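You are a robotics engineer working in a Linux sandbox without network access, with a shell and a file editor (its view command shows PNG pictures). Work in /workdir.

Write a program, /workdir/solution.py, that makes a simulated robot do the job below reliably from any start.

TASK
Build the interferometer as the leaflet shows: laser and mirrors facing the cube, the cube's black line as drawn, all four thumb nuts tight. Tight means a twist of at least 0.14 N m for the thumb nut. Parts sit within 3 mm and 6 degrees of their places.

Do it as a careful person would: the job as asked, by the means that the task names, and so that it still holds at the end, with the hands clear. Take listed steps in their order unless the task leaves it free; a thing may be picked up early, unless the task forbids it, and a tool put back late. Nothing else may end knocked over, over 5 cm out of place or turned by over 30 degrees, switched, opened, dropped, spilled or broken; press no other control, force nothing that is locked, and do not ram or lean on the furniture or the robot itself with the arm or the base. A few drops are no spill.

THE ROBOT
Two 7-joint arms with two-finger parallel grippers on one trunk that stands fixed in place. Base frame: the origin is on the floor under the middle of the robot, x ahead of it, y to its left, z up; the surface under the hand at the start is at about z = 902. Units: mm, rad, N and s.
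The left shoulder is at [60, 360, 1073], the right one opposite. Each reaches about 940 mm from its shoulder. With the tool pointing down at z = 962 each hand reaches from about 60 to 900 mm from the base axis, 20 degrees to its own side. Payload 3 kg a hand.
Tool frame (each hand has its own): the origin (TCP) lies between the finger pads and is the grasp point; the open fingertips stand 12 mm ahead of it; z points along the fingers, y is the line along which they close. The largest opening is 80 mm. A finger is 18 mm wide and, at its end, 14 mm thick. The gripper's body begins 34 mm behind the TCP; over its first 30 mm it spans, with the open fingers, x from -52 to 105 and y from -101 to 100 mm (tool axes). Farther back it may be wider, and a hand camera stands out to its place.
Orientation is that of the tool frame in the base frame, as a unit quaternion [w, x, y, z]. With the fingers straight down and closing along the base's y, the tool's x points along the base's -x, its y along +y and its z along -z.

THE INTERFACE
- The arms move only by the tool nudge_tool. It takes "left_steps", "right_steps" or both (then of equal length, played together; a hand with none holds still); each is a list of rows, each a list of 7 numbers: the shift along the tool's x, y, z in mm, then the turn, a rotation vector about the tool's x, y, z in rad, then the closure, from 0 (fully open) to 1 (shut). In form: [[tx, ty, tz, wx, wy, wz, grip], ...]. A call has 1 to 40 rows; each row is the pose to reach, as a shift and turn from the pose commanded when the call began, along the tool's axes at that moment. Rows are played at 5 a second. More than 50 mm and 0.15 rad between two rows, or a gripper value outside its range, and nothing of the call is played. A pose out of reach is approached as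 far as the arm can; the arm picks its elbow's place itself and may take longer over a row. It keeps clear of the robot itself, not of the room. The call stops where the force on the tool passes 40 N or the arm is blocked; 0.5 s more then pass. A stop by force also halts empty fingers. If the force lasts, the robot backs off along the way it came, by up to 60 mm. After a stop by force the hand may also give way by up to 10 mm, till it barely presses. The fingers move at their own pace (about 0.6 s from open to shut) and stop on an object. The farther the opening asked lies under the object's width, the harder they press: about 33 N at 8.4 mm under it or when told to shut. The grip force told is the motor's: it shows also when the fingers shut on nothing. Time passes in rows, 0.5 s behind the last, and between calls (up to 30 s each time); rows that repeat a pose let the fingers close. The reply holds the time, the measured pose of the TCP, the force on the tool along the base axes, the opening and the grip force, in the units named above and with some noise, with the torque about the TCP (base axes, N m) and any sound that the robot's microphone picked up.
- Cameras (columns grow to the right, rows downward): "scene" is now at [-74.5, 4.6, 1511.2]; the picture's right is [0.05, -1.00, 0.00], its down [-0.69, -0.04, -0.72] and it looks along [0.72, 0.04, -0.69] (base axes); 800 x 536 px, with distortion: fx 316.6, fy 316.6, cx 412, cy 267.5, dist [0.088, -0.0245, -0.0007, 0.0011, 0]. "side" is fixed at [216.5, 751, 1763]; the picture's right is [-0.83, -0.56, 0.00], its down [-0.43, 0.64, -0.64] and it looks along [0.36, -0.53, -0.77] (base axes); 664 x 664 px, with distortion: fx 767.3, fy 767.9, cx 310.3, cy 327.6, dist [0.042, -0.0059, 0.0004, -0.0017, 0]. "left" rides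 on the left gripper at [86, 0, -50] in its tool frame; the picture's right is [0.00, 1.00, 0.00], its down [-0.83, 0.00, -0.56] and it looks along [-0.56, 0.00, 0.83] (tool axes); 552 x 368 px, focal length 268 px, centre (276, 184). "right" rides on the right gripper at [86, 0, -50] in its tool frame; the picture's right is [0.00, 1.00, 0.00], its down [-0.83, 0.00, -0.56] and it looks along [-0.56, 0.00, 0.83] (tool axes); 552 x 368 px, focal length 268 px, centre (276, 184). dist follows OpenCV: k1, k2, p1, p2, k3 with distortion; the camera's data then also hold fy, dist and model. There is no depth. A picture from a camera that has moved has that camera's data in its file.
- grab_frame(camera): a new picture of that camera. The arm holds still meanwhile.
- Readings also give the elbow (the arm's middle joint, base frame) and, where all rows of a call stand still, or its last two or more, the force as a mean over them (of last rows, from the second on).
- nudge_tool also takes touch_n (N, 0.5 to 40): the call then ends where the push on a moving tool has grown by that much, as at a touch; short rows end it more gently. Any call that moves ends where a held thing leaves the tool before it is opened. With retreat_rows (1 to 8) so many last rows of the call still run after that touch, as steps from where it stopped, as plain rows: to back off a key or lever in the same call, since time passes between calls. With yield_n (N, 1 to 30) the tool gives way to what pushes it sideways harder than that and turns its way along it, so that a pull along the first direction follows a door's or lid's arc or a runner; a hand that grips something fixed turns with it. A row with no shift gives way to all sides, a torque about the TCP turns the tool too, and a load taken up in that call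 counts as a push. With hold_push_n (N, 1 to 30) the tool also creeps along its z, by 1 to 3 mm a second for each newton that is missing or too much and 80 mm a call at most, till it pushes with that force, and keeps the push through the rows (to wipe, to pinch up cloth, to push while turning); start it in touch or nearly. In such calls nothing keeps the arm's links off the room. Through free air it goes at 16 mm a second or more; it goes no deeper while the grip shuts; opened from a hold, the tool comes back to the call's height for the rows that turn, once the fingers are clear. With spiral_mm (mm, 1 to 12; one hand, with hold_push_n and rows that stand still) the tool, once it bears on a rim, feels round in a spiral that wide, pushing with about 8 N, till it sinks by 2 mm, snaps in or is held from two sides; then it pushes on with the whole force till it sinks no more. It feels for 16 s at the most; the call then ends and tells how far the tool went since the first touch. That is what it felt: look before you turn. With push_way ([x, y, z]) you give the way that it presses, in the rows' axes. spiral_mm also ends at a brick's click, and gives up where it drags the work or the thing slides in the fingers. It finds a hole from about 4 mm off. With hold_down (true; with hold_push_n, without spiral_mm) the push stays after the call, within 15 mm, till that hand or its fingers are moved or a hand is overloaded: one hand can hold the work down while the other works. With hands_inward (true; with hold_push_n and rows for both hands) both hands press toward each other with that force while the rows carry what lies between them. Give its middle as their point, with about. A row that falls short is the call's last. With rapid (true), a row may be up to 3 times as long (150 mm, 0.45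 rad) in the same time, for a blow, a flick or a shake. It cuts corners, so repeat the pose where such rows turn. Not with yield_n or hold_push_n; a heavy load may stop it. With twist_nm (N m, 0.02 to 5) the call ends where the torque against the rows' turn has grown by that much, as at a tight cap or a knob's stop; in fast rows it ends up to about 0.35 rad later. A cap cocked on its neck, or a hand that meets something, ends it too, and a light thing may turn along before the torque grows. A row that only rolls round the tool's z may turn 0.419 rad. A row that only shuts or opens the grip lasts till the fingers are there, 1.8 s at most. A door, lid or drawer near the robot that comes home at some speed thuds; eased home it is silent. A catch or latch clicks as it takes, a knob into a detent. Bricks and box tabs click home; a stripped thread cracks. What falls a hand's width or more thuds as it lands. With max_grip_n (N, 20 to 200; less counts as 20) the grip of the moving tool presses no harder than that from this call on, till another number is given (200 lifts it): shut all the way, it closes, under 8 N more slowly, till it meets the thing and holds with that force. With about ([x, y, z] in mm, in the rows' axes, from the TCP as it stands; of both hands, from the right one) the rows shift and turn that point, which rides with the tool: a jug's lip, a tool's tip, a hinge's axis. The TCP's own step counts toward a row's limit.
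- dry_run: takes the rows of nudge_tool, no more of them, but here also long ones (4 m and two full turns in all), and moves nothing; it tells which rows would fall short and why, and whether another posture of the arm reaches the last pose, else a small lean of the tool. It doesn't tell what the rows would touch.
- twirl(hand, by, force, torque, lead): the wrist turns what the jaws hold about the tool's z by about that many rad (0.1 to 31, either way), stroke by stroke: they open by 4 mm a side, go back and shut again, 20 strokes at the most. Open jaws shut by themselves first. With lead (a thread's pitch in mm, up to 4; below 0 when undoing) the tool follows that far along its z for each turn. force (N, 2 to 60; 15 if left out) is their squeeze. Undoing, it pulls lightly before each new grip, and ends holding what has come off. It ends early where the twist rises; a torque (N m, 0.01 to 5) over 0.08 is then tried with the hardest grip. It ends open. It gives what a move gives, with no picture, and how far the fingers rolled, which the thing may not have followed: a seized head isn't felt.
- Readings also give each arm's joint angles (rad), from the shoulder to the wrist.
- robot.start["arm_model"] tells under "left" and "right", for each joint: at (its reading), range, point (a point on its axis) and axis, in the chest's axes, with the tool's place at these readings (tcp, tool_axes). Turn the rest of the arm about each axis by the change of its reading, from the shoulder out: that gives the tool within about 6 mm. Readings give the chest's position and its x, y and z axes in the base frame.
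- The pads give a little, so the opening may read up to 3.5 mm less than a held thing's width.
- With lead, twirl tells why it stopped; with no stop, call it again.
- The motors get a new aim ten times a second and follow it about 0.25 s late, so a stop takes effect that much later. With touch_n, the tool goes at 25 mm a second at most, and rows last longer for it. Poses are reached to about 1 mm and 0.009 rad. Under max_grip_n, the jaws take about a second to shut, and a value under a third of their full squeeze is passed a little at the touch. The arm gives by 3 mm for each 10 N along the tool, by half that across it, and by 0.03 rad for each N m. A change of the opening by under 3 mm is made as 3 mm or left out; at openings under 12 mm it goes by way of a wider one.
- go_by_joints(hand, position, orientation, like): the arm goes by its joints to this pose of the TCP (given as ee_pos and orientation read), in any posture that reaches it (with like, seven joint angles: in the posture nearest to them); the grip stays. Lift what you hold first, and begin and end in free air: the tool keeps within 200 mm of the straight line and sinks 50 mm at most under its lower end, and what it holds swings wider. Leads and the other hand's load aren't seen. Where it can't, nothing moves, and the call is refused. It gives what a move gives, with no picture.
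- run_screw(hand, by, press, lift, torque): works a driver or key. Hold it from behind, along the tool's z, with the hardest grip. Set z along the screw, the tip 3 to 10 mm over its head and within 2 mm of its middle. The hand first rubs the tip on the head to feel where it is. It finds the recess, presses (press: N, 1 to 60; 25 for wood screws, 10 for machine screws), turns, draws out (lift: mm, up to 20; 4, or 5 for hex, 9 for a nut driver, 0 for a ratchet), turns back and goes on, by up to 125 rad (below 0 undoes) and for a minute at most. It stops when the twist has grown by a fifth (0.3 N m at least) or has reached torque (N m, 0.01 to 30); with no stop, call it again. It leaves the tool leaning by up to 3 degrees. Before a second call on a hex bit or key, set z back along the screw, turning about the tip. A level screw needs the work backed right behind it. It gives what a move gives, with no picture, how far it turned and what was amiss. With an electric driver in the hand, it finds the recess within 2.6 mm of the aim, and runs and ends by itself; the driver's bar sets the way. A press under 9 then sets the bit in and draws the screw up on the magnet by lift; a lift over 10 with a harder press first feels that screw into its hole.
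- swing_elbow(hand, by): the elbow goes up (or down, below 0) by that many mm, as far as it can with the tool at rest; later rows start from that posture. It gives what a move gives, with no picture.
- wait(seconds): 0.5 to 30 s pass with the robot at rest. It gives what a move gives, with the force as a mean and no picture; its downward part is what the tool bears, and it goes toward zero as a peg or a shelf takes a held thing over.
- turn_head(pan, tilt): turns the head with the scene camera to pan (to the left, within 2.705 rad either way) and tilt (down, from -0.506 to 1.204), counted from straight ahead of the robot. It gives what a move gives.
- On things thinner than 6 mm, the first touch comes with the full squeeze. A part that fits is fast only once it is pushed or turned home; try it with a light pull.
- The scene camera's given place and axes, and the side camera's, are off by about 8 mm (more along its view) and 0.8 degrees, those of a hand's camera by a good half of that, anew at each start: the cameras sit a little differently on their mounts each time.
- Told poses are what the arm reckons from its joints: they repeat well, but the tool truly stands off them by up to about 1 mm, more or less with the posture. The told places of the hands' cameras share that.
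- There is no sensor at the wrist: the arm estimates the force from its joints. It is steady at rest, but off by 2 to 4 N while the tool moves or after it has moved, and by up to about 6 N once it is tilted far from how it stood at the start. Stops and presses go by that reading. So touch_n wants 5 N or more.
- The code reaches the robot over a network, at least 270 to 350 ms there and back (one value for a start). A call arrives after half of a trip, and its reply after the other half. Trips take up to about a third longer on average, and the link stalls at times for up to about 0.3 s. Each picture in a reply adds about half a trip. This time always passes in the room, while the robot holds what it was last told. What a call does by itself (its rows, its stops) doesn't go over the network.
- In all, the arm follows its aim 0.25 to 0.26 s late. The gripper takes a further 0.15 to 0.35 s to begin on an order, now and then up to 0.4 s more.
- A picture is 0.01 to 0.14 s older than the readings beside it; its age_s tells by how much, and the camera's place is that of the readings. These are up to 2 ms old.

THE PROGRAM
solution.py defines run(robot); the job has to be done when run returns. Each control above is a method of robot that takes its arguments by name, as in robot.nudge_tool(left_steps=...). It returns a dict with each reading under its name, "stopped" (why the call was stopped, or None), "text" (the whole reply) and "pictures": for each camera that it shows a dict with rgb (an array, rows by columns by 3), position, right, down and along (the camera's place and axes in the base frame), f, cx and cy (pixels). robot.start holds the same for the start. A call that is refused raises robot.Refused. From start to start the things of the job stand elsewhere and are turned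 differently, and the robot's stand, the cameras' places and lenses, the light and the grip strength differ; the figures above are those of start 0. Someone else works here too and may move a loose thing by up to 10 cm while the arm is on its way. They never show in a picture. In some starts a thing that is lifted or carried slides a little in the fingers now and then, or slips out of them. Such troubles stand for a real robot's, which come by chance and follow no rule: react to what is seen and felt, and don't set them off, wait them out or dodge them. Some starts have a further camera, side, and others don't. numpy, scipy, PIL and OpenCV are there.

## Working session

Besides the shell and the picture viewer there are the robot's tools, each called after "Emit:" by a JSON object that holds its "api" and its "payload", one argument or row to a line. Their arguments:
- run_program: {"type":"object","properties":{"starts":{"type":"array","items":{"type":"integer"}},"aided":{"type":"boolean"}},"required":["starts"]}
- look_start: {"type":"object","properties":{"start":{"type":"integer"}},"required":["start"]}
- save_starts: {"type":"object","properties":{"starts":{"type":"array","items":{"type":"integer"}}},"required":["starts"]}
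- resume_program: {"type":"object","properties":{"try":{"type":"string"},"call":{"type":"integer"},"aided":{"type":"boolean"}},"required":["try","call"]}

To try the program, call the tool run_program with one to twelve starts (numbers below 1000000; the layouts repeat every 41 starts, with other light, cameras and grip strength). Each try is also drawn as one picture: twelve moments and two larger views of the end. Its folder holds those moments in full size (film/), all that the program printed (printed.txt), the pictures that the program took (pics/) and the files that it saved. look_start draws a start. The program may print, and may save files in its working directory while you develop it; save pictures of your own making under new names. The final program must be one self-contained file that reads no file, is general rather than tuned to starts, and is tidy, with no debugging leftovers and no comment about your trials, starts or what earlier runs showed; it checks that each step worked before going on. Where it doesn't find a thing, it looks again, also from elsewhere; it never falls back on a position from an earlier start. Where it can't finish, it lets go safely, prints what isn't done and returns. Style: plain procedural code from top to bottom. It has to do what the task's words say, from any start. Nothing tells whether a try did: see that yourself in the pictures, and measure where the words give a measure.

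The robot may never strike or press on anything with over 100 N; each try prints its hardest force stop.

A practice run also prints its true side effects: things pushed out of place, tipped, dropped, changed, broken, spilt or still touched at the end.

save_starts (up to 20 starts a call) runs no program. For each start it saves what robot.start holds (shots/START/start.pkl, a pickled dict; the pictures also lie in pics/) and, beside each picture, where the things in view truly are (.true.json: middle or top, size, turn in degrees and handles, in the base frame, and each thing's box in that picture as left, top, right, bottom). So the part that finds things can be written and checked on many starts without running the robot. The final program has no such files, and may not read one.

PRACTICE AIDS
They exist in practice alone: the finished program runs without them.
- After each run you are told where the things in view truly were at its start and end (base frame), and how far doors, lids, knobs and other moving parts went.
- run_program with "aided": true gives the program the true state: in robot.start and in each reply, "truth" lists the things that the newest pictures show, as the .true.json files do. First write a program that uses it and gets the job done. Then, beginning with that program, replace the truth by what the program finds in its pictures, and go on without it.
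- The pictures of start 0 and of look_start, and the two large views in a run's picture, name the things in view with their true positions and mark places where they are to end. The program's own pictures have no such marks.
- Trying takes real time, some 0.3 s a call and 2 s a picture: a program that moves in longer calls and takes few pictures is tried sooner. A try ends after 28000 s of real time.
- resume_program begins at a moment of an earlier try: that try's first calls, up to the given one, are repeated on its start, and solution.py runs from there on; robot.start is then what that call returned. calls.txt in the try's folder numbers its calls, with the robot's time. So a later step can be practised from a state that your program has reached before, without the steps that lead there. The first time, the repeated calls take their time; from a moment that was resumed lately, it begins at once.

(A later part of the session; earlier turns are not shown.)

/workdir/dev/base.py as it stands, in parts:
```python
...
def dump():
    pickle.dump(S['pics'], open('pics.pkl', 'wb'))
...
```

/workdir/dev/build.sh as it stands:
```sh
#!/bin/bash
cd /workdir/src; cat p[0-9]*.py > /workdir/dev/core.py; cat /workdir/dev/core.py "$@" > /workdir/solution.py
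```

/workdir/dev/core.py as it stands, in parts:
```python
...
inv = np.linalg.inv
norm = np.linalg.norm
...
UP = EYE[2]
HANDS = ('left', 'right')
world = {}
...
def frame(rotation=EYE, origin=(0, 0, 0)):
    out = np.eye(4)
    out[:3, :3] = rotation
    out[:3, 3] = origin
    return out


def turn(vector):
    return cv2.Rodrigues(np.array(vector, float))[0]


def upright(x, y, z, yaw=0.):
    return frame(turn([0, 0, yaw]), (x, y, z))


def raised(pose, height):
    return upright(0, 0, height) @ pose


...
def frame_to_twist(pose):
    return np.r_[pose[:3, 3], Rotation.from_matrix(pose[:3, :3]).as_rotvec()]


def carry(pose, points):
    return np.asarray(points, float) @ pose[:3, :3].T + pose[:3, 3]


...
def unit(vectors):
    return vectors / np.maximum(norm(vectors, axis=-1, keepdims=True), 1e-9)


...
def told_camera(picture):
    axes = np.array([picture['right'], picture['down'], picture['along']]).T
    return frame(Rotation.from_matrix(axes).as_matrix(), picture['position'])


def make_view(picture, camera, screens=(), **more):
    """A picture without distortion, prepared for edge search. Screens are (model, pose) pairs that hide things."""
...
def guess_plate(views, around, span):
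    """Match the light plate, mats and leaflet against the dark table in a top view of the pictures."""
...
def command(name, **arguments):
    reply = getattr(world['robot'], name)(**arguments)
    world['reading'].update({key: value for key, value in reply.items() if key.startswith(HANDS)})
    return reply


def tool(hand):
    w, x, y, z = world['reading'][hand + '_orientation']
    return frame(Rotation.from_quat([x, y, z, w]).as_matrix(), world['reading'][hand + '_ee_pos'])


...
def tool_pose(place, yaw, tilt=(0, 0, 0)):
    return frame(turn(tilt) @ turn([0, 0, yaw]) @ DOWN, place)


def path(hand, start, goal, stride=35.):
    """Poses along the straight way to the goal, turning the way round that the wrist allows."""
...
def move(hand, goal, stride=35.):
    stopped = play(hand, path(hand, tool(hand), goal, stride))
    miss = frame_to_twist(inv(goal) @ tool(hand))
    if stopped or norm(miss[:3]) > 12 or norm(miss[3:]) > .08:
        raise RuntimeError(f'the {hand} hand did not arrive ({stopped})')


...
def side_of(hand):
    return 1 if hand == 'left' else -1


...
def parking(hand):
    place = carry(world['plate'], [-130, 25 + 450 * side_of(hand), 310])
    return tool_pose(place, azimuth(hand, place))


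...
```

Emit:
{"api": "run_program", "payload": {
  "starts": [2,3,5,7,9,13,14,20,28,29]
}}

```text
start 2: the program ran to its end; ended at 103 s after 50 calls; force stops 0; side effects: none; picture: runs/009_start2/film.png
truly, at the start (base frame, mm): cell mount middle [704.0, -484.0, 924.0], turned 162.0 degrees; cell mount middle [405.0, -184.0, 922.0], turned 94.0 degrees; mirror cell middle [710.0, -337.0, 933.0], turned -90.0 degrees; mirror cell middle [710.0, -392.0, 933.0], turned -90.0 degrees; lens cell middle [710.0, -282.0, 933.0], turned -90.0 degrees; lens holder middle [435.0, 78.0, 922.0], turned 45.0 degrees; prism table middle [423.0, -63.0, 916.0], turned 64.0 degrees; splitter cube middle [601.0, 224.0, 915.0], turned -136.0 degrees; viewing screen middle [512.0, 279.0, 936.0], turned 84.0 degrees; laser riser middle [379.0, 276.0, 915.0], turned -163.0 degrees; laser head middle [844.0, 359.0, 914.0], turned -42.0 degrees; clamp bridge middle [636.0, 288.0, 920.0], turned -40.0 degrees; thumb nut middle [804.0, -416.0, 910.0], turned -78.0 degrees; thumb nut middle [593.0, -239.0, 912.0], turned -98.0 degrees; thumb nut middle [511.0, -319.0, 912.0], turned -31.0 degrees; thumb nut middle [467.0, -184.0, 911.0], turned -13.0 degrees
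truly, at the end (base frame, mm): cell mount middle [704.0, -484.0, 924.0], turned 162.0 degrees; cell mount middle [405.0, -184.0, 922.0], turned 94.0 degrees; mirror cell middle [710.0, -337.0, 933.0], turned -90.0 degrees; mirror cell middle [710.0, -392.0, 933.0], turned -90.0 degrees; lens cell middle [710.0, -282.0, 933.0], turned -90.0 degrees; lens holder middle [435.0, 78.0, 922.0], turned 45.0 degrees; prism table middle [423.0, -63.0, 916.0], turned 64.0 degrees; splitter cube middle [601.0, 224.0, 915.0], turned -136.0 degrees; viewing screen middle [512.0, 279.0, 936.0], turned 84.0 degrees; laser riser middle [379.0, 276.0, 915.0], turned -163.0 degrees; laser head middle [844.0, 359.0, 914.0], turned -42.0 degrees; clamp bridge middle [636.0, 288.0, 920.0], turned -40.0 degrees; thumb nut middle [804.0, -416.0, 910.0], turned -78.0 degrees; thumb nut middle [593.0, -239.0, 912.0], turned -98.0 degrees; thumb nut middle [511.0, -319.0, 912.0], turned -31.0 degrees; thumb nut middle [467.0, -184.0, 911.0], turned -13.0 degrees

start 3: the program crashed; ended at 89 s after 42 calls; force stops 0; side effects: none; picture: runs/009_start3/film.png
truly, at the start (base frame, mm): cell mount middle [556.0, -93.0, 924.0], turned -118.0 degrees; cell mount middle [455.0, -117.0, 922.0], turned 3.0 degrees; mirror cell middle [760.0, -187.0, 933.0], turned -90.0 degrees; mirror cell middle [760.0, -242.0, 933.0], turned -90.0 degrees; lens cell middle [760.0, -132.0, 933.0], turned -90.0 degrees; lens holder middle [644.0, 524.0, 924.0], turned 94.0 degrees; prism table middle [427.0, 161.0, 916.0], turned -172.0 degrees; splitter cube middle [466.0, 426.0, 913.0], turned -105.0 degrees; viewing screen middle [718.0, 422.0, 936.0], turned -89.0 degrees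; laser riser middle [586.0, 436.0, 917.0], turned -93.0 degrees; laser head middle [739.0, 558.0, 916.0], turned 39.0 degrees; clamp bridge middle [387.0, 412.0, 918.0], turned -143.0 degrees; thumb nut middle [873.0, -174.0, 910.0], turned 97.0 degrees; thumb nut middle [359.0, 122.0, 910.0], turned 99.0 degrees; thumb nut middle [657.0, -126.0, 912.0], turned 158.0 degrees; thumb nut middle [637.0, -257.0, 912.0], turned -52.0 degrees
truly, at the end (base frame, mm): cell mount middle [556.0, -93.0, 924.0], turned -118.0 degrees; cell mount middle [455.0, -117.0, 922.0], turned 3.0 degrees; mirror cell middle [760.0, -187.0, 933.0], turned -90.0 degrees; mirror cell middle [760.0, -242.0, 933.0], turned -90.0 degrees; lens cell middle [760.0, -132.0, 933.0], turned -90.0 degrees; lens holder middle [644.0, 524.0, 924.0], turned 94.0 degrees; prism table middle [427.0, 161.0, 916.0], turned -172.0 degrees; splitter cube middle [466.0, 426.0, 913.0], turned -105.0 degrees; viewing screen middle [718.0, 422.0, 936.0], turned -89.0 degrees; laser riser middle [586.0, 436.0, 917.0], turned -93.0 degrees; laser head middle [739.0, 558.0, 916.0], turned 39.0 degrees; clamp bridge middle [387.0, 412.0, 918.0], turned -143.0 degrees; thumb nut middle [873.0, -174.0, 910.0], turned 97.0 degrees; thumb nut middle [359.0, 122.0, 910.0], turned 99.0 degrees; thumb nut middle [657.0, -126.0, 912.0], turned 158.0 degrees; thumb nut middle [637.0, -257.0, 912.0], turned -52.0 degrees
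Traceback (most recent call last):
  File "solution.py", line 744, in run
    for v in look(hand, t, 290, -.5 * azimuth(hand, t), -.3): keep(v, 'survey')
             ~~~~^^^^^^^^^^^^^^^^^^^^^^^^^^^^^^^^^^^^^^^^^^^
  File "solution.py", line 717, in look
    travel(hand, pose)
    ~~~~~~^^^^^^^^^^^^
  File "solution.py", line 672, in travel
    move(hand, stop, 25. if load else 40.)
    ~~~~^^^^^^^^^^^^^^^^^^^^^^^^^^^^^^^^^^
  File "solution.py", line 524, in move
    raise RuntimeError(f'the {hand} hand did not arrive ({stopped})')
RuntimeError: the right hand did not arrive (stopped in row 5 (right hand): the arm was blocked (forearm on something outside); the commanded pose is now the measured one)

start 5: the program ran to its end; ended at 103 s after 50 calls; force stops 0; side effects: none; picture: runs/009_start5/film.png
truly, at the start (base frame, mm): cell mount middle [399.0, -133.0, 922.0], turned -65.0 degrees; cell mount middle [461.0, -455.0, 922.0], turned -17.0 degrees; mirror cell middle [792.0, -328.0, 933.0], turned -87.0 degrees; mirror cell middle [794.0, -383.0, 933.0], turned -87.0 degrees; lens cell middle [789.0, -274.0, 933.0], turned -87.0 degrees; lens holder middle [888.0, 275.0, 922.0], turned 53.0 degrees; prism table middle [666.0, 210.0, 918.0], turned 62.0 degrees; splitter cube middle [596.0, 312.0, 915.0], turned -58.0 degrees; viewing screen middle [495.0, 228.0, 934.0], turned 126.0 degrees; laser riser middle [727.0, 387.0, 917.0], turned -152.0 degrees; laser head middle [825.0, 468.0, 915.0], turned 92.0 degrees; clamp bridge middle [805.0, 239.0, 920.0], turned 169.0 degrees; thumb nut middle [675.0, -267.0, 912.0], turned -141.0 degrees; thumb nut middle [676.0, -546.0, 910.0], turned -166.0 degrees; thumb nut middle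 [562.0, -80.0, 910.0], turned 157.0 degrees; thumb nut middle [960.0, -375.0, 910.0], turned 126.0 degrees
truly, at the end (base frame, mm): cell mount middle [399.0, -133.0, 922.0], turned -65.0 degrees; cell mount middle [461.0, -455.0, 922.0], turned -17.0 degrees; mirror cell middle [792.0, -328.0, 933.0], turned -87.0 degrees; mirror cell middle [794.0, -383.0, 933.0], turned -87.0 degrees; lens cell middle [789.0, -274.0, 933.0], turned -87.0 degrees; lens holder middle [888.0, 275.0, 922.0], turned 53.0 degrees; prism table middle [666.0, 210.0, 918.0], turned 62.0 degrees; splitter cube middle [596.0, 312.0, 915.0], turned -58.0 degrees; viewing screen middle [495.0, 228.0, 934.0], turned 126.0 degrees; laser riser middle [727.0, 387.0, 917.0], turned -152.0 degrees; laser head middle [825.0, 468.0, 915.0], turned 92.0 degrees; clamp bridge middle [805.0, 239.0, 920.0], turned 169.0 degrees; thumb nut middle [675.0, -267.0, 912.0], turned -141.0 degrees; thumb nut middle [676.0, -546.0, 910.0], turned -166.0 degrees; thumb nut middle [562.0, -80.0, 910.0], turned 157.0 degrees; thumb nut middle [960.0, -375.0, 910.0], turned 126.0 degrees

start 7: the program ran to its end; ended at 101 s after 50 calls; force stops 0; side effects: none; picture: runs/009_start7/film.png
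truly, at the start (base frame, mm): cell mount middle [513.0, -329.0, 922.0], turned -124.0 degrees; cell mount middle [521.0, -59.0, 922.0], turned -174.0 degrees; mirror cell middle [796.0, -266.0, 933.0], turned -87.0 degrees; mirror cell middle [798.0, -321.0, 933.0], turned -87.0 degrees; lens cell middle [793.0, -211.0, 933.0], turned -87.0 degrees; lens holder middle [693.0, 297.0, 924.0], turned -76.0 degrees; prism table middle [794.0, 327.0, 918.0], turned -4.0 degrees; splitter cube middle [538.0, 201.0, 913.0], turned 51.0 degrees; viewing screen middle [467.0, 369.0, 934.0], turned 83.0 degrees; laser riser middle [905.0, 421.0, 915.0], turned 160.0 degrees; laser head middle [922.0, 505.0, 914.0], turned 154.0 degrees; clamp bridge middle [625.0, 376.0, 920.0], turned 18.0 degrees; thumb nut middle [719.0, -264.0, 912.0], turned 103.0 degrees; thumb nut middle [601.0, -356.0, 912.0], turned -78.0 degrees; thumb nut middle [689.0, -447.0, 910.0], turned -19.0 degrees; thumb nut middle [677.0, -388.0, 912.0], turned -98.0 degrees
truly, at the end (base frame, mm): cell mount middle [513.0, -329.0, 922.0], turned -124.0 degrees; cell mount middle [521.0, -59.0, 922.0], turned -174.0 degrees; mirror cell middle [796.0, -266.0, 933.0], turned -87.0 degrees; mirror cell middle [798.0, -321.0, 933.0], turned -87.0 degrees; lens cell middle [793.0, -211.0, 933.0], turned -87.0 degrees; lens holder middle [693.0, 297.0, 924.0], turned -76.0 degrees; prism table middle [794.0, 327.0, 918.0], turned -4.0 degrees; splitter cube middle [538.0, 201.0, 913.0], turned 51.0 degrees; viewing screen middle [467.0, 369.0, 934.0], turned 83.0 degrees; laser riser middle [905.0, 421.0, 915.0], turned 160.0 degrees; laser head middle [922.0, 505.0, 914.0], turned 154.0 degrees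; clamp bridge middle [625.0, 376.0, 920.0], turned 18.0 degrees; thumb nut middle [719.0, -264.0, 912.0], turned 103.0 degrees; thumb nut middle [601.0, -356.0, 912.0], turned -78.0 degrees; thumb nut middle [689.0, -447.0, 910.0], turned -19.0 degrees; thumb nut middle [677.0, -388.0, 912.0], turned -98.0 degrees

start 9: the program ran to its end; ended at 103 s after 50 calls; force stops 0; side effects: none; picture: runs/009_start9/film.png
truly, at the start (base frame, mm): cell mount middle [702.0, -471.0, 924.0], turned -170.0 degrees; cell mount middle [330.0, -343.0, 922.0], turned 24.0 degrees; mirror cell middle [606.0, -323.0, 933.0], turned -66.0 degrees; mirror cell middle [628.0, -373.0, 933.0], turned -66.0 degrees; lens cell middle [583.0, -272.0, 933.0], turned -66.0 degrees; lens holder middle [567.0, 294.0, 924.0], turned 44.0 degrees; prism table middle [646.0, 357.0, 918.0], turned -4.0 degrees; splitter cube middle [685.0, 189.0, 915.0], turned 18.0 degrees; viewing screen middle [416.0, 15.0, 934.0], turned 20.0 degrees; laser riser middle [597.0, 471.0, 917.0], turned -47.0 degrees; laser head middle [453.0, 354.0, 916.0], turned 75.0 degrees; clamp bridge middle [745.0, 137.0, 918.0], turned -179.0 degrees; thumb nut middle [493.0, -368.0, 912.0], turned -154.0 degrees; thumb nut middle [439.0, -77.0, 910.0], turned -137.0 degrees; thumb nut middle [393.0, -442.0, 910.0], turned -157.0 degrees; thumb nut middle [889.0, -352.0, 910.0], turned -9.0 degrees
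truly, at the end (base frame, mm): cell mount middle [702.0, -471.0, 924.0], turned -170.0 degrees; cell mount middle [330.0, -343.0, 922.0], turned 24.0 degrees; mirror cell middle [606.0, -323.0, 933.0], turned -66.0 degrees; mirror cell middle [628.0, -373.0, 933.0], turned -66.0 degrees; lens cell middle [583.0, -272.0, 933.0], turned -66.0 degrees; lens holder middle [567.0, 294.0, 924.0], turned 44.0 degrees; prism table middle [646.0, 357.0, 918.0], turned -4.0 degrees; splitter cube middle [685.0, 189.0, 915.0], turned 18.0 degrees; viewing screen middle [416.0, 15.0, 934.0], turned 20.0 degrees; laser riser middle [597.0, 471.0, 917.0], turned -47.0 degrees; laser head middle [453.0, 354.0, 916.0], turned 75.0 degrees; clamp bridge middle [745.0, 137.0, 918.0], turned -179.0 degrees; thumb nut middle [493.0, -368.0, 912.0], turned -154.0 degrees; thumb nut middle [439.0, -77.0, 910.0], turned -137.0 degrees; thumb nut middle [393.0, -442.0, 910.0], turned -157.0 degrees; thumb nut middle [889.0, -352.0, 910.0], turned -9.0 degrees

start 13: the program ran to its end; ended at 106 s after 50 calls; force stops 0; side effects: none; picture: runs/009_start13/film.png
truly, at the start (base frame, mm): cell mount middle [391.0, 172.0, 922.0], turned 121.0 degrees; cell mount middle [839.0, -340.0, 922.0], turned -24.0 degrees; mirror cell middle [680.0, -223.0, 933.0], turned -71.0 degrees; mirror cell middle [697.0, -275.0, 933.0], turned -71.0 degrees; lens cell middle [662.0, -171.0, 933.0], turned -71.0 degrees; lens holder middle [663.0, 373.0, 924.0], turned -16.0 degrees; prism table middle [523.0, 415.0, 918.0], turned 88.0 degrees; splitter cube middle [509.0, 284.0, 915.0], turned 12.0 degrees; viewing screen middle [608.0, 340.0, 936.0], turned -77.0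 degrees; laser riser middle [624.0, 471.0, 917.0], turned 128.0 degrees; laser head middle [829.0, 465.0, 914.0], turned 59.0 degrees; clamp bridge middle [489.0, 517.0, 920.0], turned -95.0 degrees; thumb nut middle [532.0, -157.0, 912.0], turned -110.0 degrees; thumb nut middle [611.0, -372.0, 910.0], turned -8.0 degrees; thumb nut middle [365.0, -9.0, 910.0], turned -79.0 degrees; thumb nut middle [346.0, -237.0, 910.0], turned 99.0 degrees
truly, at the end (base frame, mm): cell mount middle [391.0, 172.0, 922.0], turned 121.0 degrees; cell mount middle [839.0, -340.0, 922.0], turned -24.0 degrees; mirror cell middle [680.0, -223.0, 933.0], turned -71.0 degrees; mirror cell middle [697.0, -275.0, 933.0], turned -71.0 degrees; lens cell middle [662.0, -171.0, 933.0], turned -71.0 degrees; lens holder middle [663.0, 373.0, 924.0], turned -16.0 degrees; prism table middle [523.0, 415.0, 918.0], turned 88.0 degrees; splitter cube middle [509.0, 284.0, 915.0], turned 12.0 degrees; viewing screen middle [608.0, 340.0, 936.0], turned -77.0 degrees; laser riser middle [624.0, 471.0, 917.0], turned 128.0 degrees; laser head middle [829.0, 465.0, 914.0], turned 59.0 degrees; clamp bridge middle [489.0, 517.0, 920.0], turned -95.0 degrees; thumb nut middle [532.0, -157.0, 912.0], turned -110.0 degrees; thumb nut middle [611.0, -372.0, 910.0], turned -8.0 degrees; thumb nut middle [365.0, -9.0, 910.0], turned -79.0 degrees; thumb nut middle [346.0, -237.0, 910.0], turned 99.0 degrees

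start 14: the program ran to its end; ended at 98 s after 50 calls; force stops 0; side effects: none; picture: runs/009_start14/film.png
truly, at the start (base frame, mm): cell mount middle [636.0, -353.0, 924.0], turned 174.0 degrees; cell mount middle [494.0, -412.0, 922.0], turned 138.0 degrees; mirror cell middle [808.0, -366.0, 933.0], turned -89.0 degrees; mirror cell middle [809.0, -421.0, 933.0], turned -89.0 degrees; lens cell middle [806.0, -311.0, 933.0], turned -89.0 degrees; lens holder middle [512.0, -181.0, 922.0], turned -52.0 degrees; prism table middle [435.0, 136.0, 916.0], turned -42.0 degrees; splitter cube middle [557.0, 396.0, 914.0], turned 165.0 degrees; viewing screen middle [612.0, 190.0, 936.0], turned 51.0 degrees; laser riser middle [715.0, 276.0, 917.0], turned -66.0 degrees; laser head middle [745.0, 429.0, 914.0], turned -89.0 degrees; clamp bridge middle [814.0, 250.0, 920.0], turned 71.0 degrees; thumb nut middle [706.0, -300.0, 912.0], turned 112.0 degrees; thumb nut middle [722.0, -488.0, 912.0], turned 98.0 degrees; thumb nut middle [919.0, -307.0, 910.0], turned -163.0 degrees; thumb nut middle [690.0, -439.0, 912.0], turned -18.0 degrees
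truly, at the end (base frame, mm): cell mount middle [636.0, -353.0, 924.0], turned 174.0 degrees; cell mount middle [494.0, -412.0, 922.0], turned 138.0 degrees; mirror cell middle [808.0, -366.0, 933.0], turned -89.0 degrees; mirror cell middle [809.0, -421.0, 933.0], turned -89.0 degrees; lens cell middle [806.0, -311.0, 933.0], turned -89.0 degrees; lens holder middle [512.0, -181.0, 922.0], turned -52.0 degrees; prism table middle [435.0, 136.0, 916.0], turned -42.0 degrees; splitter cube middle [557.0, 396.0, 914.0], turned 165.0 degrees; viewing screen middle [612.0, 190.0, 936.0], turned 51.0 degrees; laser riser middle [715.0, 276.0, 917.0], turned -66.0 degrees; laser head middle [745.0, 429.0, 914.0], turned -89.0 degrees; clamp bridge middle [814.0, 250.0, 920.0], turned 71.0 degrees; thumb nut middle [706.0, -300.0, 912.0], turned 112.0 degrees; thumb nut middle [722.0, -488.0, 912.0], turned 98.0 degrees; thumb nut middle [919.0, -307.0, 910.0], turned -163.0 degrees; thumb nut middle [690.0, -439.0, 912.0], turned -18.0 degrees

start 20: the program ran to its end; ended at 99 s after 50 calls; force stops 0; side effects: none; picture: runs/009_start20/film.png
truly, at the start (base frame, mm): cell mount middle [648.0, -283.0, 924.0], turned 124.0 degrees; cell mount middle [405.0, -134.0, 922.0], turned 75.0 degrees; mirror cell middle [739.0, -364.0, 933.0], turned -91.0 degrees; mirror cell middle [739.0, -419.0, 933.0], turned -91.0 degrees; lens cell middle [740.0, -309.0, 933.0], turned -91.0 degrees; lens holder middle [738.0, 278.0, 924.0], turned 123.0 degrees; prism table middle [482.0, 263.0, 916.0], turned 0.0 degrees; splitter cube middle [423.0, 74.0, 913.0], turned -103.0 degrees; viewing screen middle [378.0, 334.0, 934.0], turned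 -172.0 degrees; laser riser middle [685.0, 379.0, 917.0], turned -34.0 degrees; laser head middle [603.0, 263.0, 916.0], turned 2.0 degrees; clamp bridge middle [849.0, 303.0, 918.0], turned 102.0 degrees; thumb nut middle [720.0, -200.0, 910.0], turned 127.0 degrees; thumb nut middle [401.0, -427.0, 910.0], turned 126.0 degrees; thumb nut middle [480.0, -360.0, 910.0], turned 138.0 degrees; thumb nut middle [616.0, -199.0, 911.0], turned -42.0 degrees
truly, at the end (base frame, mm): cell mount middle [648.0, -283.0, 924.0], turned 124.0 degrees; cell mount middle [405.0, -134.0, 922.0], turned 75.0 degrees; mirror cell middle [739.0, -364.0, 933.0], turned -91.0 degrees; mirror cell middle [739.0, -419.0, 933.0], turned -91.0 degrees; lens cell middle [740.0, -309.0, 933.0], turned -91.0 degrees; lens holder middle [738.0, 278.0, 924.0], turned 123.0 degrees; prism table middle [482.0, 263.0, 916.0], turned 0.0 degrees; splitter cube middle [423.0, 74.0, 913.0], turned -103.0 degrees; viewing screen middle [378.0, 334.0, 934.0], turned -172.0 degrees; laser riser middle [685.0, 379.0, 917.0], turned -34.0 degrees; laser head middle [603.0, 263.0, 916.0], turned 2.0 degrees; clamp bridge middle [849.0, 303.0, 918.0], turned 102.0 degrees; thumb nut middle [720.0, -200.0, 910.0], turned 127.0 degrees; thumb nut middle [401.0, -427.0, 910.0], turned 126.0 degrees; thumb nut middle [480.0, -360.0, 910.0], turned 138.0 degrees; thumb nut middle [616.0, -199.0, 911.0], turned -42.0 degrees

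start 28: the program ran to its end; ended at 103 s after 50 calls; force stops 0; side effects: none; picture: runs/009_start28/film.png
truly, at the start (base frame, mm): cell mount middle [483.0, -427.0, 922.0], turned -100.0 degrees; cell mount middle [966.0, -277.0, 922.0], turned 54.0 degrees; mirror cell middle [810.0, -287.0, 933.0], turned -90.0 degrees; mirror cell middle [810.0, -342.0, 933.0], turned -90.0 degrees; lens cell middle [810.0, -232.0, 933.0], turned -90.0 degrees; lens holder middle [525.0, -18.0, 922.0], turned -119.0 degrees; prism table middle [442.0, 410.0, 916.0], turned -174.0 degrees; splitter cube middle [440.0, 53.0, 913.0], turned 129.0 degrees; viewing screen middle [610.0, 545.0, 934.0], turned 163.0 degrees; laser riser middle [524.0, 318.0, 917.0], turned -45.0 degrees; laser head middle [729.0, 338.0, 916.0], turned 145.0 degrees; clamp bridge middle [744.0, 425.0, 920.0], turned 136.0 degrees; thumb nut middle [507.0, -289.0, 910.0], turned 153.0 degrees; thumb nut middle [500.0, 43.0, 910.0], turned -96.0 degrees; thumb nut middle [649.0, -236.0, 912.0], turned 111.0 degrees; thumb nut middle [717.0, -207.0, 912.0], turned -6.0 degrees
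truly, at the end (base frame, mm): cell mount middle [483.0, -427.0, 922.0], turned -100.0 degrees; cell mount middle [966.0, -277.0, 922.0], turned 54.0 degrees; mirror cell middle [810.0, -287.0, 933.0], turned -90.0 degrees; mirror cell middle [810.0, -342.0, 933.0], turned -90.0 degrees; lens cell middle [810.0, -232.0, 933.0], turned -90.0 degrees; lens holder middle [525.0, -18.0, 922.0], turned -119.0 degrees; prism table middle [442.0, 410.0, 916.0], turned -174.0 degrees; splitter cube middle [440.0, 53.0, 913.0], turned 129.0 degrees; viewing screen middle [610.0, 545.0, 934.0], turned 163.0 degrees; laser riser middle [524.0, 318.0, 917.0], turned -45.0 degrees; laser head middle [729.0, 338.0, 916.0], turned 145.0 degrees; clamp bridge middle [744.0, 425.0, 920.0], turned 136.0 degrees; thumb nut middle [507.0, -289.0, 910.0], turned 153.0 degrees; thumb nut middle [500.0, 43.0, 910.0], turned -96.0 degrees; thumb nut middle [649.0, -236.0, 912.0], turned 111.0 degrees; thumb nut middle [717.0, -207.0, 912.0], turned -6.0 degrees

start 29: the program crashed; ended at 91 s after 43 calls; force stops 0; side effects: none; picture: runs/009_start29/film.png
truly, at the start (base frame, mm): cell mount middle [467.0, 246.0, 922.0], turned 124.0 degrees; cell mount middle [442.0, 118.0, 922.0], turned 125.0 degrees; mirror cell middle [699.0, -184.0, 933.0], turned -52.0 degrees; mirror cell middle [732.0, -228.0, 933.0], turned -52.0 degrees; lens cell middle [665.0, -141.0, 933.0], turned -52.0 degrees; lens holder middle [761.0, 488.0, 924.0], turned 19.0 degrees; prism table middle [565.0, 384.0, 918.0], turned -23.0 degrees; splitter cube middle [573.0, 655.0, 913.0], turned -103.0 degrees; viewing screen middle [445.0, 488.0, 934.0], turned -81.0 degrees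; laser riser middle [676.0, 525.0, 917.0], turned -129.0 degrees; laser head middle [456.0, 384.0, 914.0], turned 145.0 degrees; clamp bridge middle [760.0, 398.0, 920.0], turned 31.0 degrees; thumb nut middle [764.0, -47.0, 912.0], turned -16.0 degrees; thumb nut middle [586.0, -104.0, 912.0], turned -113.0 degrees; thumb nut middle [891.0, -164.0, 910.0], turned 161.0 degrees; thumb nut middle [453.0, -330.0, 910.0], turned 37.0 degrees
truly, at the end (base frame, mm): cell mount middle [467.0, 246.0, 922.0], turned 124.0 degrees; cell mount middle [442.0, 118.0, 922.0], turned 125.0 degrees; mirror cell middle [699.0, -184.0, 933.0], turned -52.0 degrees; mirror cell middle [732.0, -228.0, 933.0], turned -52.0 degrees; lens cell middle [665.0, -141.0, 933.0], turned -52.0 degrees; lens holder middle [761.0, 488.0, 924.0], turned 19.0 degrees; prism table middle [565.0, 384.0, 918.0], turned -23.0 degrees; splitter cube middle [573.0, 655.0, 913.0], turned -103.0 degrees; viewing screen middle [445.0, 488.0, 934.0], turned -81.0 degrees; laser riser middle [676.0, 525.0, 917.0], turned -129.0 degrees; laser head middle [456.0, 384.0, 914.0], turned 145.0 degrees; clamp bridge middle [760.0, 398.0, 920.0], turned 31.0 degrees; thumb nut middle [764.0, -47.0, 912.0], turned -16.0 degrees; thumb nut middle [586.0, -104.0, 912.0], turned -113.0 degrees; thumb nut middle [891.0, -164.0, 910.0], turned 161.0 degrees; thumb nut middle [453.0, -330.0, 910.0], turned 37.0 degrees
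Traceback (most recent call last):
  File "solution.py", line 744, in run
    for v in look(hand, t, 290, -.5 * azimuth(hand, t), -.3): keep(v, 'survey')
             ~~~~^^^^^^^^^^^^^^^^^^^^^^^^^^^^^^^^^^^^^^^^^^^
  File "solution.py", line 717, in look
    travel(hand, pose)
    ~~~~~~^^^^^^^^^^^^
  File "solution.py", line 672, in travel
    move(hand, stop, 25. if load else 40.)
    ~~~~^^^^^^^^^^^^^^^^^^^^^^^^^^^^^^^^^^
  File "solution.py", line 524, in move
    raise RuntimeError(f'the {hand} hand did not arrive ({stopped})')
RuntimeError: the right hand did not arrive (stopped in row 5 (right hand): the arm was blocked (forearm on something outside); the commanded pose is now the measured one)
```

```bash
cd /workdir; ls runs/009_start3 runs/009_start3/film runs/009_start3/pics | head -70 | tr '\n' ' '; tail -4 runs/009_start3/calls.txt | cut -c1-300; python - <<'E'
import cv2,glob,numpy as np
a=sorted(glob.glob('runs/009_start3/film/*'))[-1]; print(a)
ims=[cv2.imread(a),cv2.imread(glob.glob('runs/009_start3/pics/*scene.png')[-1]),cv2.imread('shots/3/pics/000_side.png')]
cv2.imwrite('v/a.png',np.hstack([cv2.resize(i,None,fx=520/i.shape[0],fy=520/i.shape[0]) for i in ims]))
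E
```

```text
runs/009_start3: calls.txt film film.png pics printed.txt solution.py  runs/009_start3/film: 00_0s.png 01_5s.png 02_18s.png 03_28s.png 04_34s.png 05_40s.png 06_52s.png 07_59s.png 08_65s.png 09_74s.png 10_85s.png 11_89s.png  runs/009_start3/pics: 000_left.json 000_left.png 000_right.json 000_right.png 000_scene.json 000_scene.png 000_side.json 000_side.png 003_scene.json 003_scene.png 005_left.json 005_left.png 008_left.json 008_left.png 011_left.json 011_left.png 013_left.json 013_left.png 016_left.json 016_left.png 019_left.json 019_left.png 021_left.json 021_left.png 024_left.json 024_left.png 026_left.json 026_left.png 029_left.json 029_left.png 031_left.json 031_left.png 035_right.json 035_right.png 038_right.json 038_right.png 041_right.json 041_right.png 043_right.json 043_right.png 046_right.json 046_right.png 050_right.json 050_right.png 052_right.json 052_right.png 39 82.1 s grab_frame
40 85.1 s nudge_tool
41 85.4 s grab_frame
42 88.6 s nudge_tool
runs/009_start3/film/11_89s.png
```

View /workdir/v/a.png

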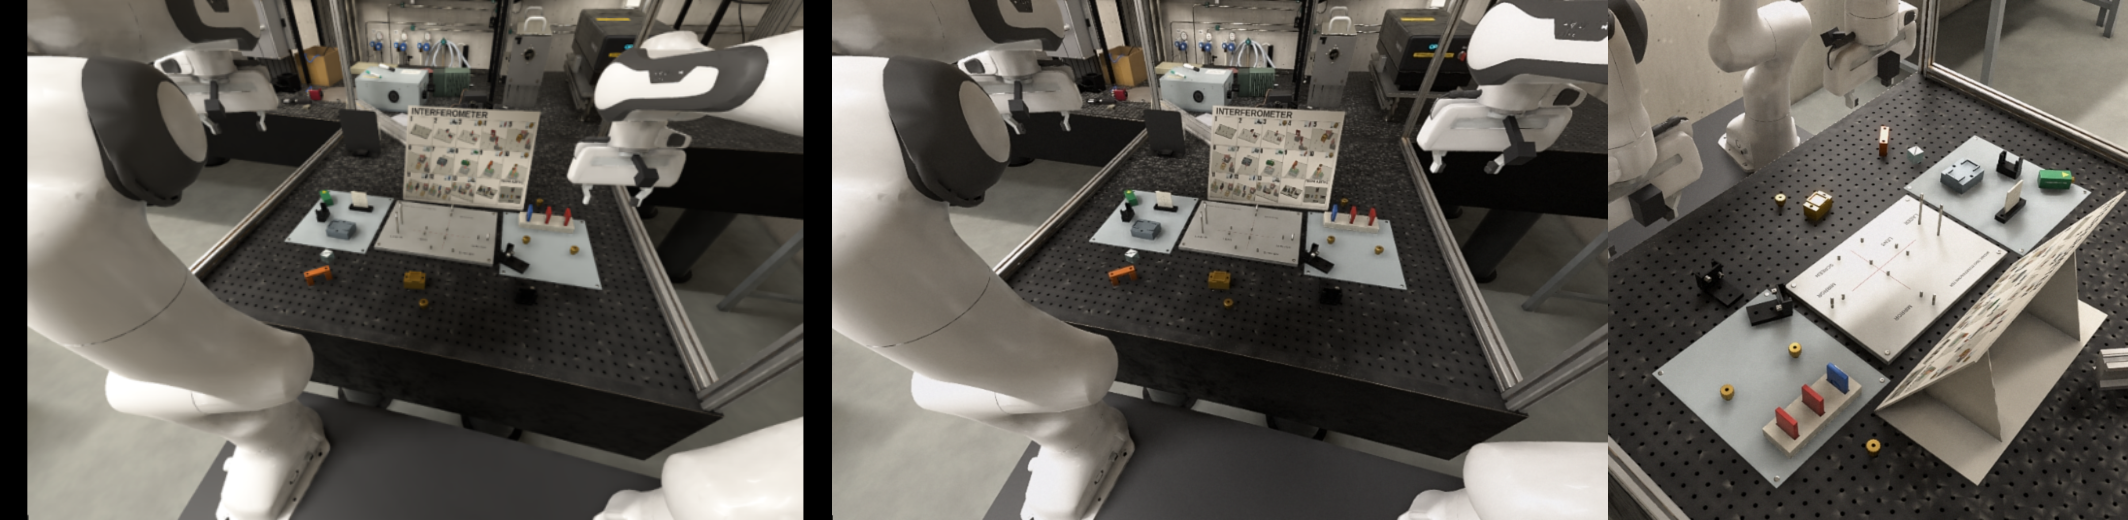

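```bash
cd /workdir; cat > dev/t5.py <<'E'
import sys; sys.path.insert(0,'dev')
from core import *
import pickle
np.set_printoptions(precision=2,suppress=True,linewidth=170)
st=pickle.load(open('shots/0/start.pkl','rb'))
def fk(hand,q):
    a=st['arm_model'][hand]; T=np.eye(4); pts=[]
    for k in range(7):
        p=np.array(a['point'][k]); pts.append(carry(T,p)+[0,0,1073])
        R=turn(np.array(a['axis'][k])*(q[k]-a['at'][k])); T=T@frame(R,p-R@p)
    return np.array(pts)
print(st['arm_model']['right'])
for s in (7,14):
  d=pickle.load(open(f'runs/009_start{s}/data.pkl','rb'))
  for v in d['views']:
    P=fk(v['hand'],v['q']); o=unit(P[5]-P[0]); side=unit(np.cross(UP,o))*side_of(v['hand'])
    print(v['tag'],v['hand'],v['tool'][:3,3].round(),'elbow',P[3].round(),'outward',round((P[3]-P[0])@side),'span',round(norm(P[5]-P[0])),np.array(v['q']))
E
python dev/t5.py | cut -c1-330
```

```text
{'at': [0.02915, -0.16109, -0.01815, 1.83888, -0.00279, 1.46328, 0.01134], 'range': [[-2.86234, 2.86234], [-1.72788, 1.72788], [-2.86234, 2.86234], [0.10472, 3.03687], [-2.86234, 2.86234], [-0.57596, 3.12414], [-3.64774, 2.07694]], 'point': [[60.0, -360.0, 0.0], [60.0, -360.0, 0.0], [9.3, -361.5, 311.9], [90.8, -360.6, 325.1], [
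cal left [ 655.   74. 1158.] elbow [ 247.  276. 1328.] outward 5 span 666 [ 0.39  0.42  0.08  1.24 -0.03  1.58  0.02]
cal left [ 699.   61. 1115.] elbow [ 285.  257. 1286.] outward 12 span 686 [ 0.37  0.61  0.19  1.08 -0.27  1.57 -1.  ]
cal left [ 678.   42. 1122.] elbow [ 265.  260. 1307.] outward 0 span 672 [ 0.46  0.52 -0.    1.2   0.07  1.49  0.81]
cal left [ 662.   61. 1041.] elbow [ 222.  293. 1349.] outward 8 span 571 [ 0.34  0.31  0.12  1.78  0.06  0.87 -0.47]
cal left [ 658.   34. 1033.] elbow [ 244.  254. 1321.] outward 14 span 615 [ 0.46  0.45  0.17  1.56 -0.51  1.19 -1.33]
survey left [ 488.  181. 1124.] elbow [ 106.  341. 1396.] outward -1 span 518 [ 0.32 -0.1   0.05  2.01  0.05  1.53  0.15]
survey left [ 487.  455. 1125.] elbow [  82.  378. 1398.] outward 13 span 498 [ 0.05 -0.18 -0.23  2.09 -0.07  1.53 -0.05]
survey left [ 668.  486. 1124.] elbow [ 267.  379. 1325.] outward -19 span 658 [ 0.02  0.44 -0.29  1.3   0.07  1.71 -0.16]
survey left [ 688.  313. 1124.] elbow [ 274.  332. 1318.] outward -12 span 666 [ 0.2   0.47 -0.17  1.25  0.07  1.73 -0.01]
survey left [ 806.  344. 1118.] elbow [ 331.  344. 1254.] outward -9 span 704 [ 0.11  0.73 -0.17  0.88  0.12  1.54 -0.03]
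survey left [ 785.  497. 1111.] elbow [ 297.  387. 1296.] outward -16 span 673 [-0.04  0.57 -0.22  1.19  0.14  1.29 -0.17]
cal right [ 638.   14. 1153.] elbow [ 249. -265. 1322.] outward 20 span 665 [ 0.35  0.46  0.31  1.25 -0.14  1.45  0.07]
cal right [ 704.    4. 1108.] elbow [ 305. -255. 1262.] outward 25 span 697 [ 0.28  0.72  0.42  0.97 -0.27  1.51 -1.06]
cal right [ 656.   66. 1117.] elbow [ 273. -222. 1278.] outward 10 span 691 [ 0.52  0.64  0.16  1.03 -0.1   1.47  0.9 ]
cal right [ 664.   -7. 1041.] elbow [ 248. -290. 1331.] outward 28 span 597 [ 0.21  0.41  0.35  1.66 -0.07  0.91 -0.4 ]
cal right [ 653.   98. 1032.] elbow [ 278. -199. 1254.] outward 29 span 680 [ 0.53  0.74  0.36  1.13 -0.65  1.38 -1.34]
survey right [ 488.  -75. 1124.] elbow [ 144. -311. 1385.] outward 3 span 560 [0.32 0.05 0.24 1.83 0.07 1.55 0.26]
survey right [ 488. -347. 1123.] elbow [  76. -361. 1399.] outward 2 span 490 [ 0.06 -0.21 -0.03  2.12 -0.    1.53  0.02]
survey right [ 668. -378. 1124.] elbow [ 255. -361. 1335.] outward -4 span 648 [ 0.02  0.38 -0.06  1.37  0.01  1.7  -0.03]
survey right [ 690. -206. 1123.] elbow [ 288. -310. 1301.] outward 3 span 681 [0.2  0.54 0.04 1.12 0.01 1.77 0.12]
survey right [ 784. -244. 1111.] elbow [ 290. -324. 1302.] outward 1 span 668 [ 0.15  0.54  0.01  1.23 -0.02  1.27  0.09]
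survey right [ 806. -394. 1118.] elbow [ 333. -370. 1252.] outward -2 span 705 [-0.03  0.73 -0.04  0.86  0.03  1.54 -0.03]
cal left [ 656.  -23. 1152.] elbow [ 258.  238. 1302.] outward 4 span 684 [ 0.53  0.54  0.07  1.1  -0.04  1.51  0.02]
cal left [ 722.    3. 1102.] elbow [ 303.  251. 1262.] outward 11 span 696 [ 0.37  0.7   0.18  0.98 -0.01  1.43 -1.18]
cal left [ 654.  -79. 1110.] elbow [ 248.  204. 1290.] outward -8 span 679 [ 0.73  0.59 -0.11  1.14 -0.02  1.34  0.89]
cal left [ 683.  -52. 1041.] elbow [ 267.  244. 1297.] outward 11 span 643 [ 0.47  0.56  0.13  1.4   0.02  1.   -0.45]
cal left [ 668.  -80. 1031.] elbow [ 272.  191. 1256.] outward 12 span 680 [ 0.63  0.72  0.15  1.13 -0.51  1.34 -1.4 ]
survey left [ 504.   65. 1124.] elbow [ 160.  299. 1378.] outward 1 span 577 [0.53 0.11 0.03 1.75 0.08 1.57 0.25]
survey left [ 505.  338. 1124.] elbow [  92.  368. 1398.] outward 10 span 503 [ 0.26 -0.16 -0.2   2.07 -0.03  1.52  0.04]
survey left [ 685.  368. 1123.] elbow [ 271.  340. 1321.] outward -21 span 662 [ 0.22  0.46 -0.31  1.28  0.12  1.73 -0.08]
survey left [ 704.  197. 1124.] elbow [ 307.  287. 1274.] outward -11 span 699 [ 0.35  0.66 -0.2   0.94  0.14  1.85  0.07]
survey left [ 802.  234. 1110.] elbow [ 307.  301. 1279.] outward -15 span 686 [ 0.31  0.64 -0.22  1.08  0.14  1.33  0.03]
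survey left [ 801.  386. 1111.] elbow [ 302.  348. 1292.] outward -19 span 675 [ 0.14  0.58 -0.27  1.18  0.16  1.3  -0.1 ]
cal right [ 669.  -83. 1159.] elbow [ 260. -286. 1321.] outward 14 span 672 [ 0.27  0.46  0.22  1.2  -0.1   1.59  0.05]
cal right [ 714.  -71. 1115.] elbow [ 300. -263. 1272.] outward 19 span 695 [ 0.29  0.67  0.31  0.99 -0.36  1.62 -0.98]
cal right [ 694.  -52. 1120.] elbow [ 281. -267. 1294.] outward 7 span 682 [0.36 0.57 0.11 1.12 0.01 1.52 0.84]
cal right [ 675. -117. 1042.] elbow [ 221. -319. 1354.] outward 16 span 561 [ 0.13  0.28  0.25  1.83  0.02  0.86 -0.46]
cal right [ 672.  -15. 1032.] elbow [ 266. -253. 1302.] outward 28 span 636 [ 0.37  0.55  0.31  1.44 -0.59  1.26 -1.3 ]
survey right [ 503. -191. 1124.] elbow [ 117. -336. 1394.] outward -3 span 528 [ 0.17 -0.07  0.16  1.97  0.06  1.54  0.14]
survey right [ 503. -463. 1125.] elbow [ 100. -374. 1397.] outward 5 span 513 [-0.09 -0.13 -0.12  2.03 -0.04  1.54 -0.08]
survey right [ 684. -495. 1124.] elbow [ 281. -396. 1310.] outward -8 span 673 [-0.12  0.5  -0.12  1.19  0.02  1.75 -0.12]
survey right [ 702. -323. 1124.] elbow [ 289. -345. 1305.] outward -2 span 678 [ 0.07  0.53 -0.02  1.15  0.01  1.77  0.02]
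survey right [ 800. -352. 1111.] elbow [ 300. -355. 1295.] outward -3 span 675 [ 0.04  0.57 -0.04  1.18  0.02  1.3  -0.01]
survey right [ 800. -505. 1111.] elbow [ 311. -404. 1277.] outward -6 span 688 [-0.14  0.64 -0.09  1.06  0.07  1.34 -0.13]
```

```bash
cd /workdir/src; cat > tail_exp.py <<'E'
def setup(robot):
    start = robot.start
    world.update(robot=robot, reading=dict(start), closure={h: 0. for h in HANDS}, arms={}, mount={}, things=[], rack=None)
    for hand in HANDS:
        arm = start['arm_model'][hand]
        low, high = arm['range'][6]
        world['arms'][hand] = (np.add(start['chest position'], arm['point'][0]), -np.sign(tool(hand)[:3, 2] @ arm['axis'][6]) * (low + high) / 2, (high - low) / 2)
        world['mount'][hand] = inv(tool(hand)) @ told_camera(start['pictures'][hand])
    picture = start['pictures']['scene']
    score, world['plate'] = guess_plate([make_view(picture, told_camera(picture))], upright(620, 0, 912), 260)
def run(robot):
    import pickle
    from scipy.optimize import least_squares
    np.set_printoptions(precision=2, suppress=True, linewidth=170)
    setup(robot); st = robot.start
    def fk(hand,q):
        a=st['arm_model'][hand]; T=np.eye(4); pts=[]
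        for k in range(7):
            p=np.array(a['point'][k]); pts.append(carry(T,p)+[0,0,1073])
            R=turn(np.array(a['axis'][k])*(q[k]-a['at'][k])); T=T@frame(R,p-R@p)
        return np.array(pts), raised(T@frame(Rotation.from_matrix(np.array(a['tool_axes']).T).as_matrix(),a['tcp']),1073)
    def sw(hand,q):
        P,_=fk(hand,q); o=unit(P[5]-P[0]); side=unit(np.cross(UP,o))*side_of(hand); up=unit(UP-o*o[2])
        return np.arctan2(-(P[3]-P[0])@side,(P[3]-P[0])@up)
    log=[]
    def show(tag):
        q=np.array(world['reading'][h+'_joint angles']); log.append((tag,q,tool(h))); print(tag,tool(h)[:3,3].round(),'in',round(np.degrees(sw(h,q))),q)
    h='right'
    move('left',parking('left'))
    A=tool_pose([560,-150,1100],.3); move(h,A); show('A')
    for by in (-30,-30,60):
        r=command('swing_elbow',hand=h,by=by); show(f'swing {by}')
    print(r['text'][:300])
    q0=np.array(world['reading'][h+'_joint angles'])
    q=least_squares(lambda q:np.r_[frame_to_twist(inv(A)@fk(h,q)[1])*[1,1,1,300,300,300],100*(sw(h,q)-.75)],q0).x; print('like',q)
    x,y,z,w=Rotation.from_matrix(A[:3,:3]).as_quat()
    r=command('go_by_joints',hand=h,position=A[:3,3].tolist(),orientation=[w,x,y,z],like=q.tolist()); show('joints'); print(r['text'][:300])
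    command('wait',seconds=3); show('wait')
    for k in range(2):
      for p,yaw,tilt in (([560,-150,1080],.3,(0,0,0)),([700,-150,1050],.3,(0,0,0)),([700,-150,1050],1.8,(0,0,0)),([700,50,1050],-.5,(0,0,0)),([450,50,1050],.3,(0,0,0)),([450,-150,1000],.3,(0,-.4,0)),([560,-150,1100],.3,(0,0,0))):
        move(h,tool_pose(p,yaw,tilt)); show('mv')
    r=robot.dry_run(right_steps=[[-100,0,0,0,0,0,0]]); print(r['text'], r.keys())
    for by in (-30,30,30):
        r=command('swing_elbow',hand=h,by=by); show(f'swing {by}')
    pics=[]
    for pan,tilt in ((-1.0,.3),(1.0,.3),(-.9,.9),(.9,.9)):
        robot.turn_head(pan=pan,tilt=tilt); pics.append(robot.grab_frame(camera='scene')['pictures']['scene'])
    pickle.dump((log,pics),open('log.pkl','wb'))
E
cd ..; dev/build.sh tail_exp.py
```

```text
(no output)
```

Emit:
{"api": "run_program", "payload": {
  "starts": [0]
}}

```text
start 0: the program ran to its end; ended at 71 s after 33 calls; force stops 0; side effects: none; picture: runs/010_start0/film.png
truly, at the start (base frame, mm): cell mount middle [403.0, -149.0, 922.0], turned -177.0 degrees; cell mount middle [541.0, -441.0, 924.0], turned -156.0 degrees; mirror cell middle [705.0, -363.0, 933.0], turned -89.0 degrees; mirror cell middle [707.0, -418.0, 933.0], turned -89.0 degrees; lens cell middle [704.0, -308.0, 933.0], turned -89.0 degrees; lens holder middle [372.0, 424.0, 922.0], turned -154.0 degrees; prism table middle [380.0, 207.0, 916.0], turned -71.0 degrees; splitter cube middle [409.0, 90.0, 913.0], turned -68.0 degrees; viewing screen middle [626.0, 445.0, 936.0], turned 63.0 degrees; laser riser middle [748.0, 455.0, 917.0], turned 99.0 degrees; laser head middle [640.0, 316.0, 916.0], turned 67.0 degrees; clamp bridge middle [549.0, 236.0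, 920.0], turned 154.0 degrees; thumb nut middle [363.0, -213.0, 910.0], turned 71.0 degrees; thumb nut middle [543.0, -258.0, 912.0], turned -81.0 degrees; thumb nut middle [663.0, -215.0, 912.0], turned -99.0 degrees; thumb nut middle [369.0, -322.0, 910.0], turned 7.0 degrees
truly, at the end (base frame, mm): cell mount middle [403.0, -149.0, 922.0], turned -177.0 degrees; cell mount middle [541.0, -441.0, 924.0], turned -156.0 degrees; mirror cell middle [705.0, -363.0, 933.0], turned -89.0 degrees; mirror cell middle [707.0, -418.0, 933.0], turned -89.0 degrees; lens cell middle [704.0, -308.0, 933.0], turned -89.0 degrees; lens holder middle [372.0, 424.0, 922.0], turned -154.0 degrees; prism table middle [380.0, 207.0, 916.0], turned -71.0 degrees; splitter cube middle [409.0, 90.0, 913.0], turned -68.0 degrees; viewing screen middle [626.0, 445.0, 936.0], turned 63.0 degrees; laser riser middle [748.0, 455.0, 917.0], turned 99.0 degrees; laser head middle [640.0, 316.0, 916.0], turned 67.0 degrees; clamp bridge middle [549.0, 236.0, 920.0], turned 154.0 degrees; thumb nut middle [363.0, -213.0, 910.0], turned 71.0 degrees; thumb nut middle [543.0, -258.0, 912.0], turned -81.0 degrees; thumb nut middle [663.0, -215.0, 912.0], turned -99.0 degrees; thumb nut middle [369.0, -322.0, 910.0], turned 7.0 degrees
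A [ 560. -150. 1100.] in 0 [ 0.21 -0.04  0.18  2.03  0.01  1.15  0.09]
swing -30 [ 560. -150. 1100.] in 30 [-1.18 -0.46  1.41  2.02  0.48  1.24 -0.26]
swing -30 [ 560. -150. 1100.] in 44 [-1.26 -0.68  1.39  2.    0.69  1.35 -0.4 ]
swing 60 [ 560. -150. 1100.] in 17 [-1.07 -0.27  1.38  2.03  0.28  1.17 -0.11]
time: 11.3
left_ee_pos: [437.9, 446.9, 1222.1]
left_orientation: [0.001, -0.113, 0.994, 0.002]
left_ft_force: [0.0, 0.7, 0.7]
left_wrist_torque: [-0.09, 0.15, 0.06]
left_width: 80.0
left_grasp_force: 0.0
left_joint angles: [0.03, -0.55, -0.192, 2.211, -0.103, 1.471, 0.103]
left_elbow: [-36.1, 379.2,
like [-1.26 -0.67  1.39  1.99  0.67  1.34 -0.39]
joints [ 560. -150. 1100.] in 40 [-1.24 -0.62  1.4   2.    0.63  1.32 -0.35]
time: 12.9
left_ee_pos: [437.8, 447.3, 1222.0]
left_orientation: [0.001, -0.113, 0.994, 0.002]
left_ft_force: [-0.5, 1.2, 1.3]
left_wrist_torque: [-0.21, 0.12, 0.07]
left_width: 80.0
left_grasp_force: 0.0
left_joint angles: [0.03, -0.55, -0.192, 2.211, -0.105, 1.471, 0.103]
left_elbow: [-36.1, 379.2
wait [ 560. -150. 1100.] in 40 [-1.24 -0.62  1.4   2.    0.63  1.32 -0.35]
mv [ 560. -150. 1081.] in 39 [-1.25 -0.61  1.44  2.03  0.64  1.27 -0.36]
mv [ 700. -150. 1050.] in 44 [-1.95 -0.78  1.92  1.52  0.74  1.36 -0.39]
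mv [ 700. -150. 1050.] in 32 [-2.05 -0.64  2.12  1.54  0.56  1.28 -1.8 ]
mv [ 701.   51. 1050.] in 56 [-2.06 -1.06  1.98  0.92  0.93  1.58  0.77]
mv [ 450.   49. 1051.] in 37 [-0.98 -0.59  1.6   2.    0.64  1.21  0.06]
mv [ 450. -150. 1001.] in 38 [-0.53 -0.71  1.18  2.69  0.84  0.56 -0.33]
mv [ 560. -148. 1100.] in 23 [-1.15 -0.36  1.42  2.02  0.37  1.2  -0.17]
mv [ 560. -149. 1080.] in 21 [-1.18 -0.34  1.47  2.05  0.38  1.16 -0.17]
mv [ 700. -151. 1051.] in 36 [-2.   -0.68  2.05  1.54  0.61  1.29 -0.33]
mv [ 700. -150. 1050.] in 24 [-2.15 -0.55  2.3   1.55  0.42  1.23 -1.73]
mv [ 699.   50. 1050.] in 48 [-2.09 -1.    2.12  0.93  0.8   1.55  0.8 ]
mv [ 450.   49. 1050.] in 20 [-1.03 -0.34  1.74  2.02  0.39  1.09  0.23]
mv [ 450. -150. 1000.] in 26 [-0.35 -0.53  0.98  2.73  0.51  0.43 -0.1 ]
mv [ 560. -150. 1100.] in 4 [-0.67 -0.08  1.05  2.04  0.07  1.14  0.04]
every row is in reach dict_keys(['stopped', 'text', 'every row is in reach', 'pictures'])
swing -30 [ 560. -150. 1100.] in 27 [-1.17 -0.42  1.41  2.02  0.45  1.22 -0.23]
swing 30 [ 560. -150. 1100.] in 5 [-0.73 -0.08  1.11  2.03  0.08  1.15  0.04]
swing 30 [ 560. -150. 1100.] in 5 [-0.73 -0.08  1.11  2.03  0.08  1.15  0.04]
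```

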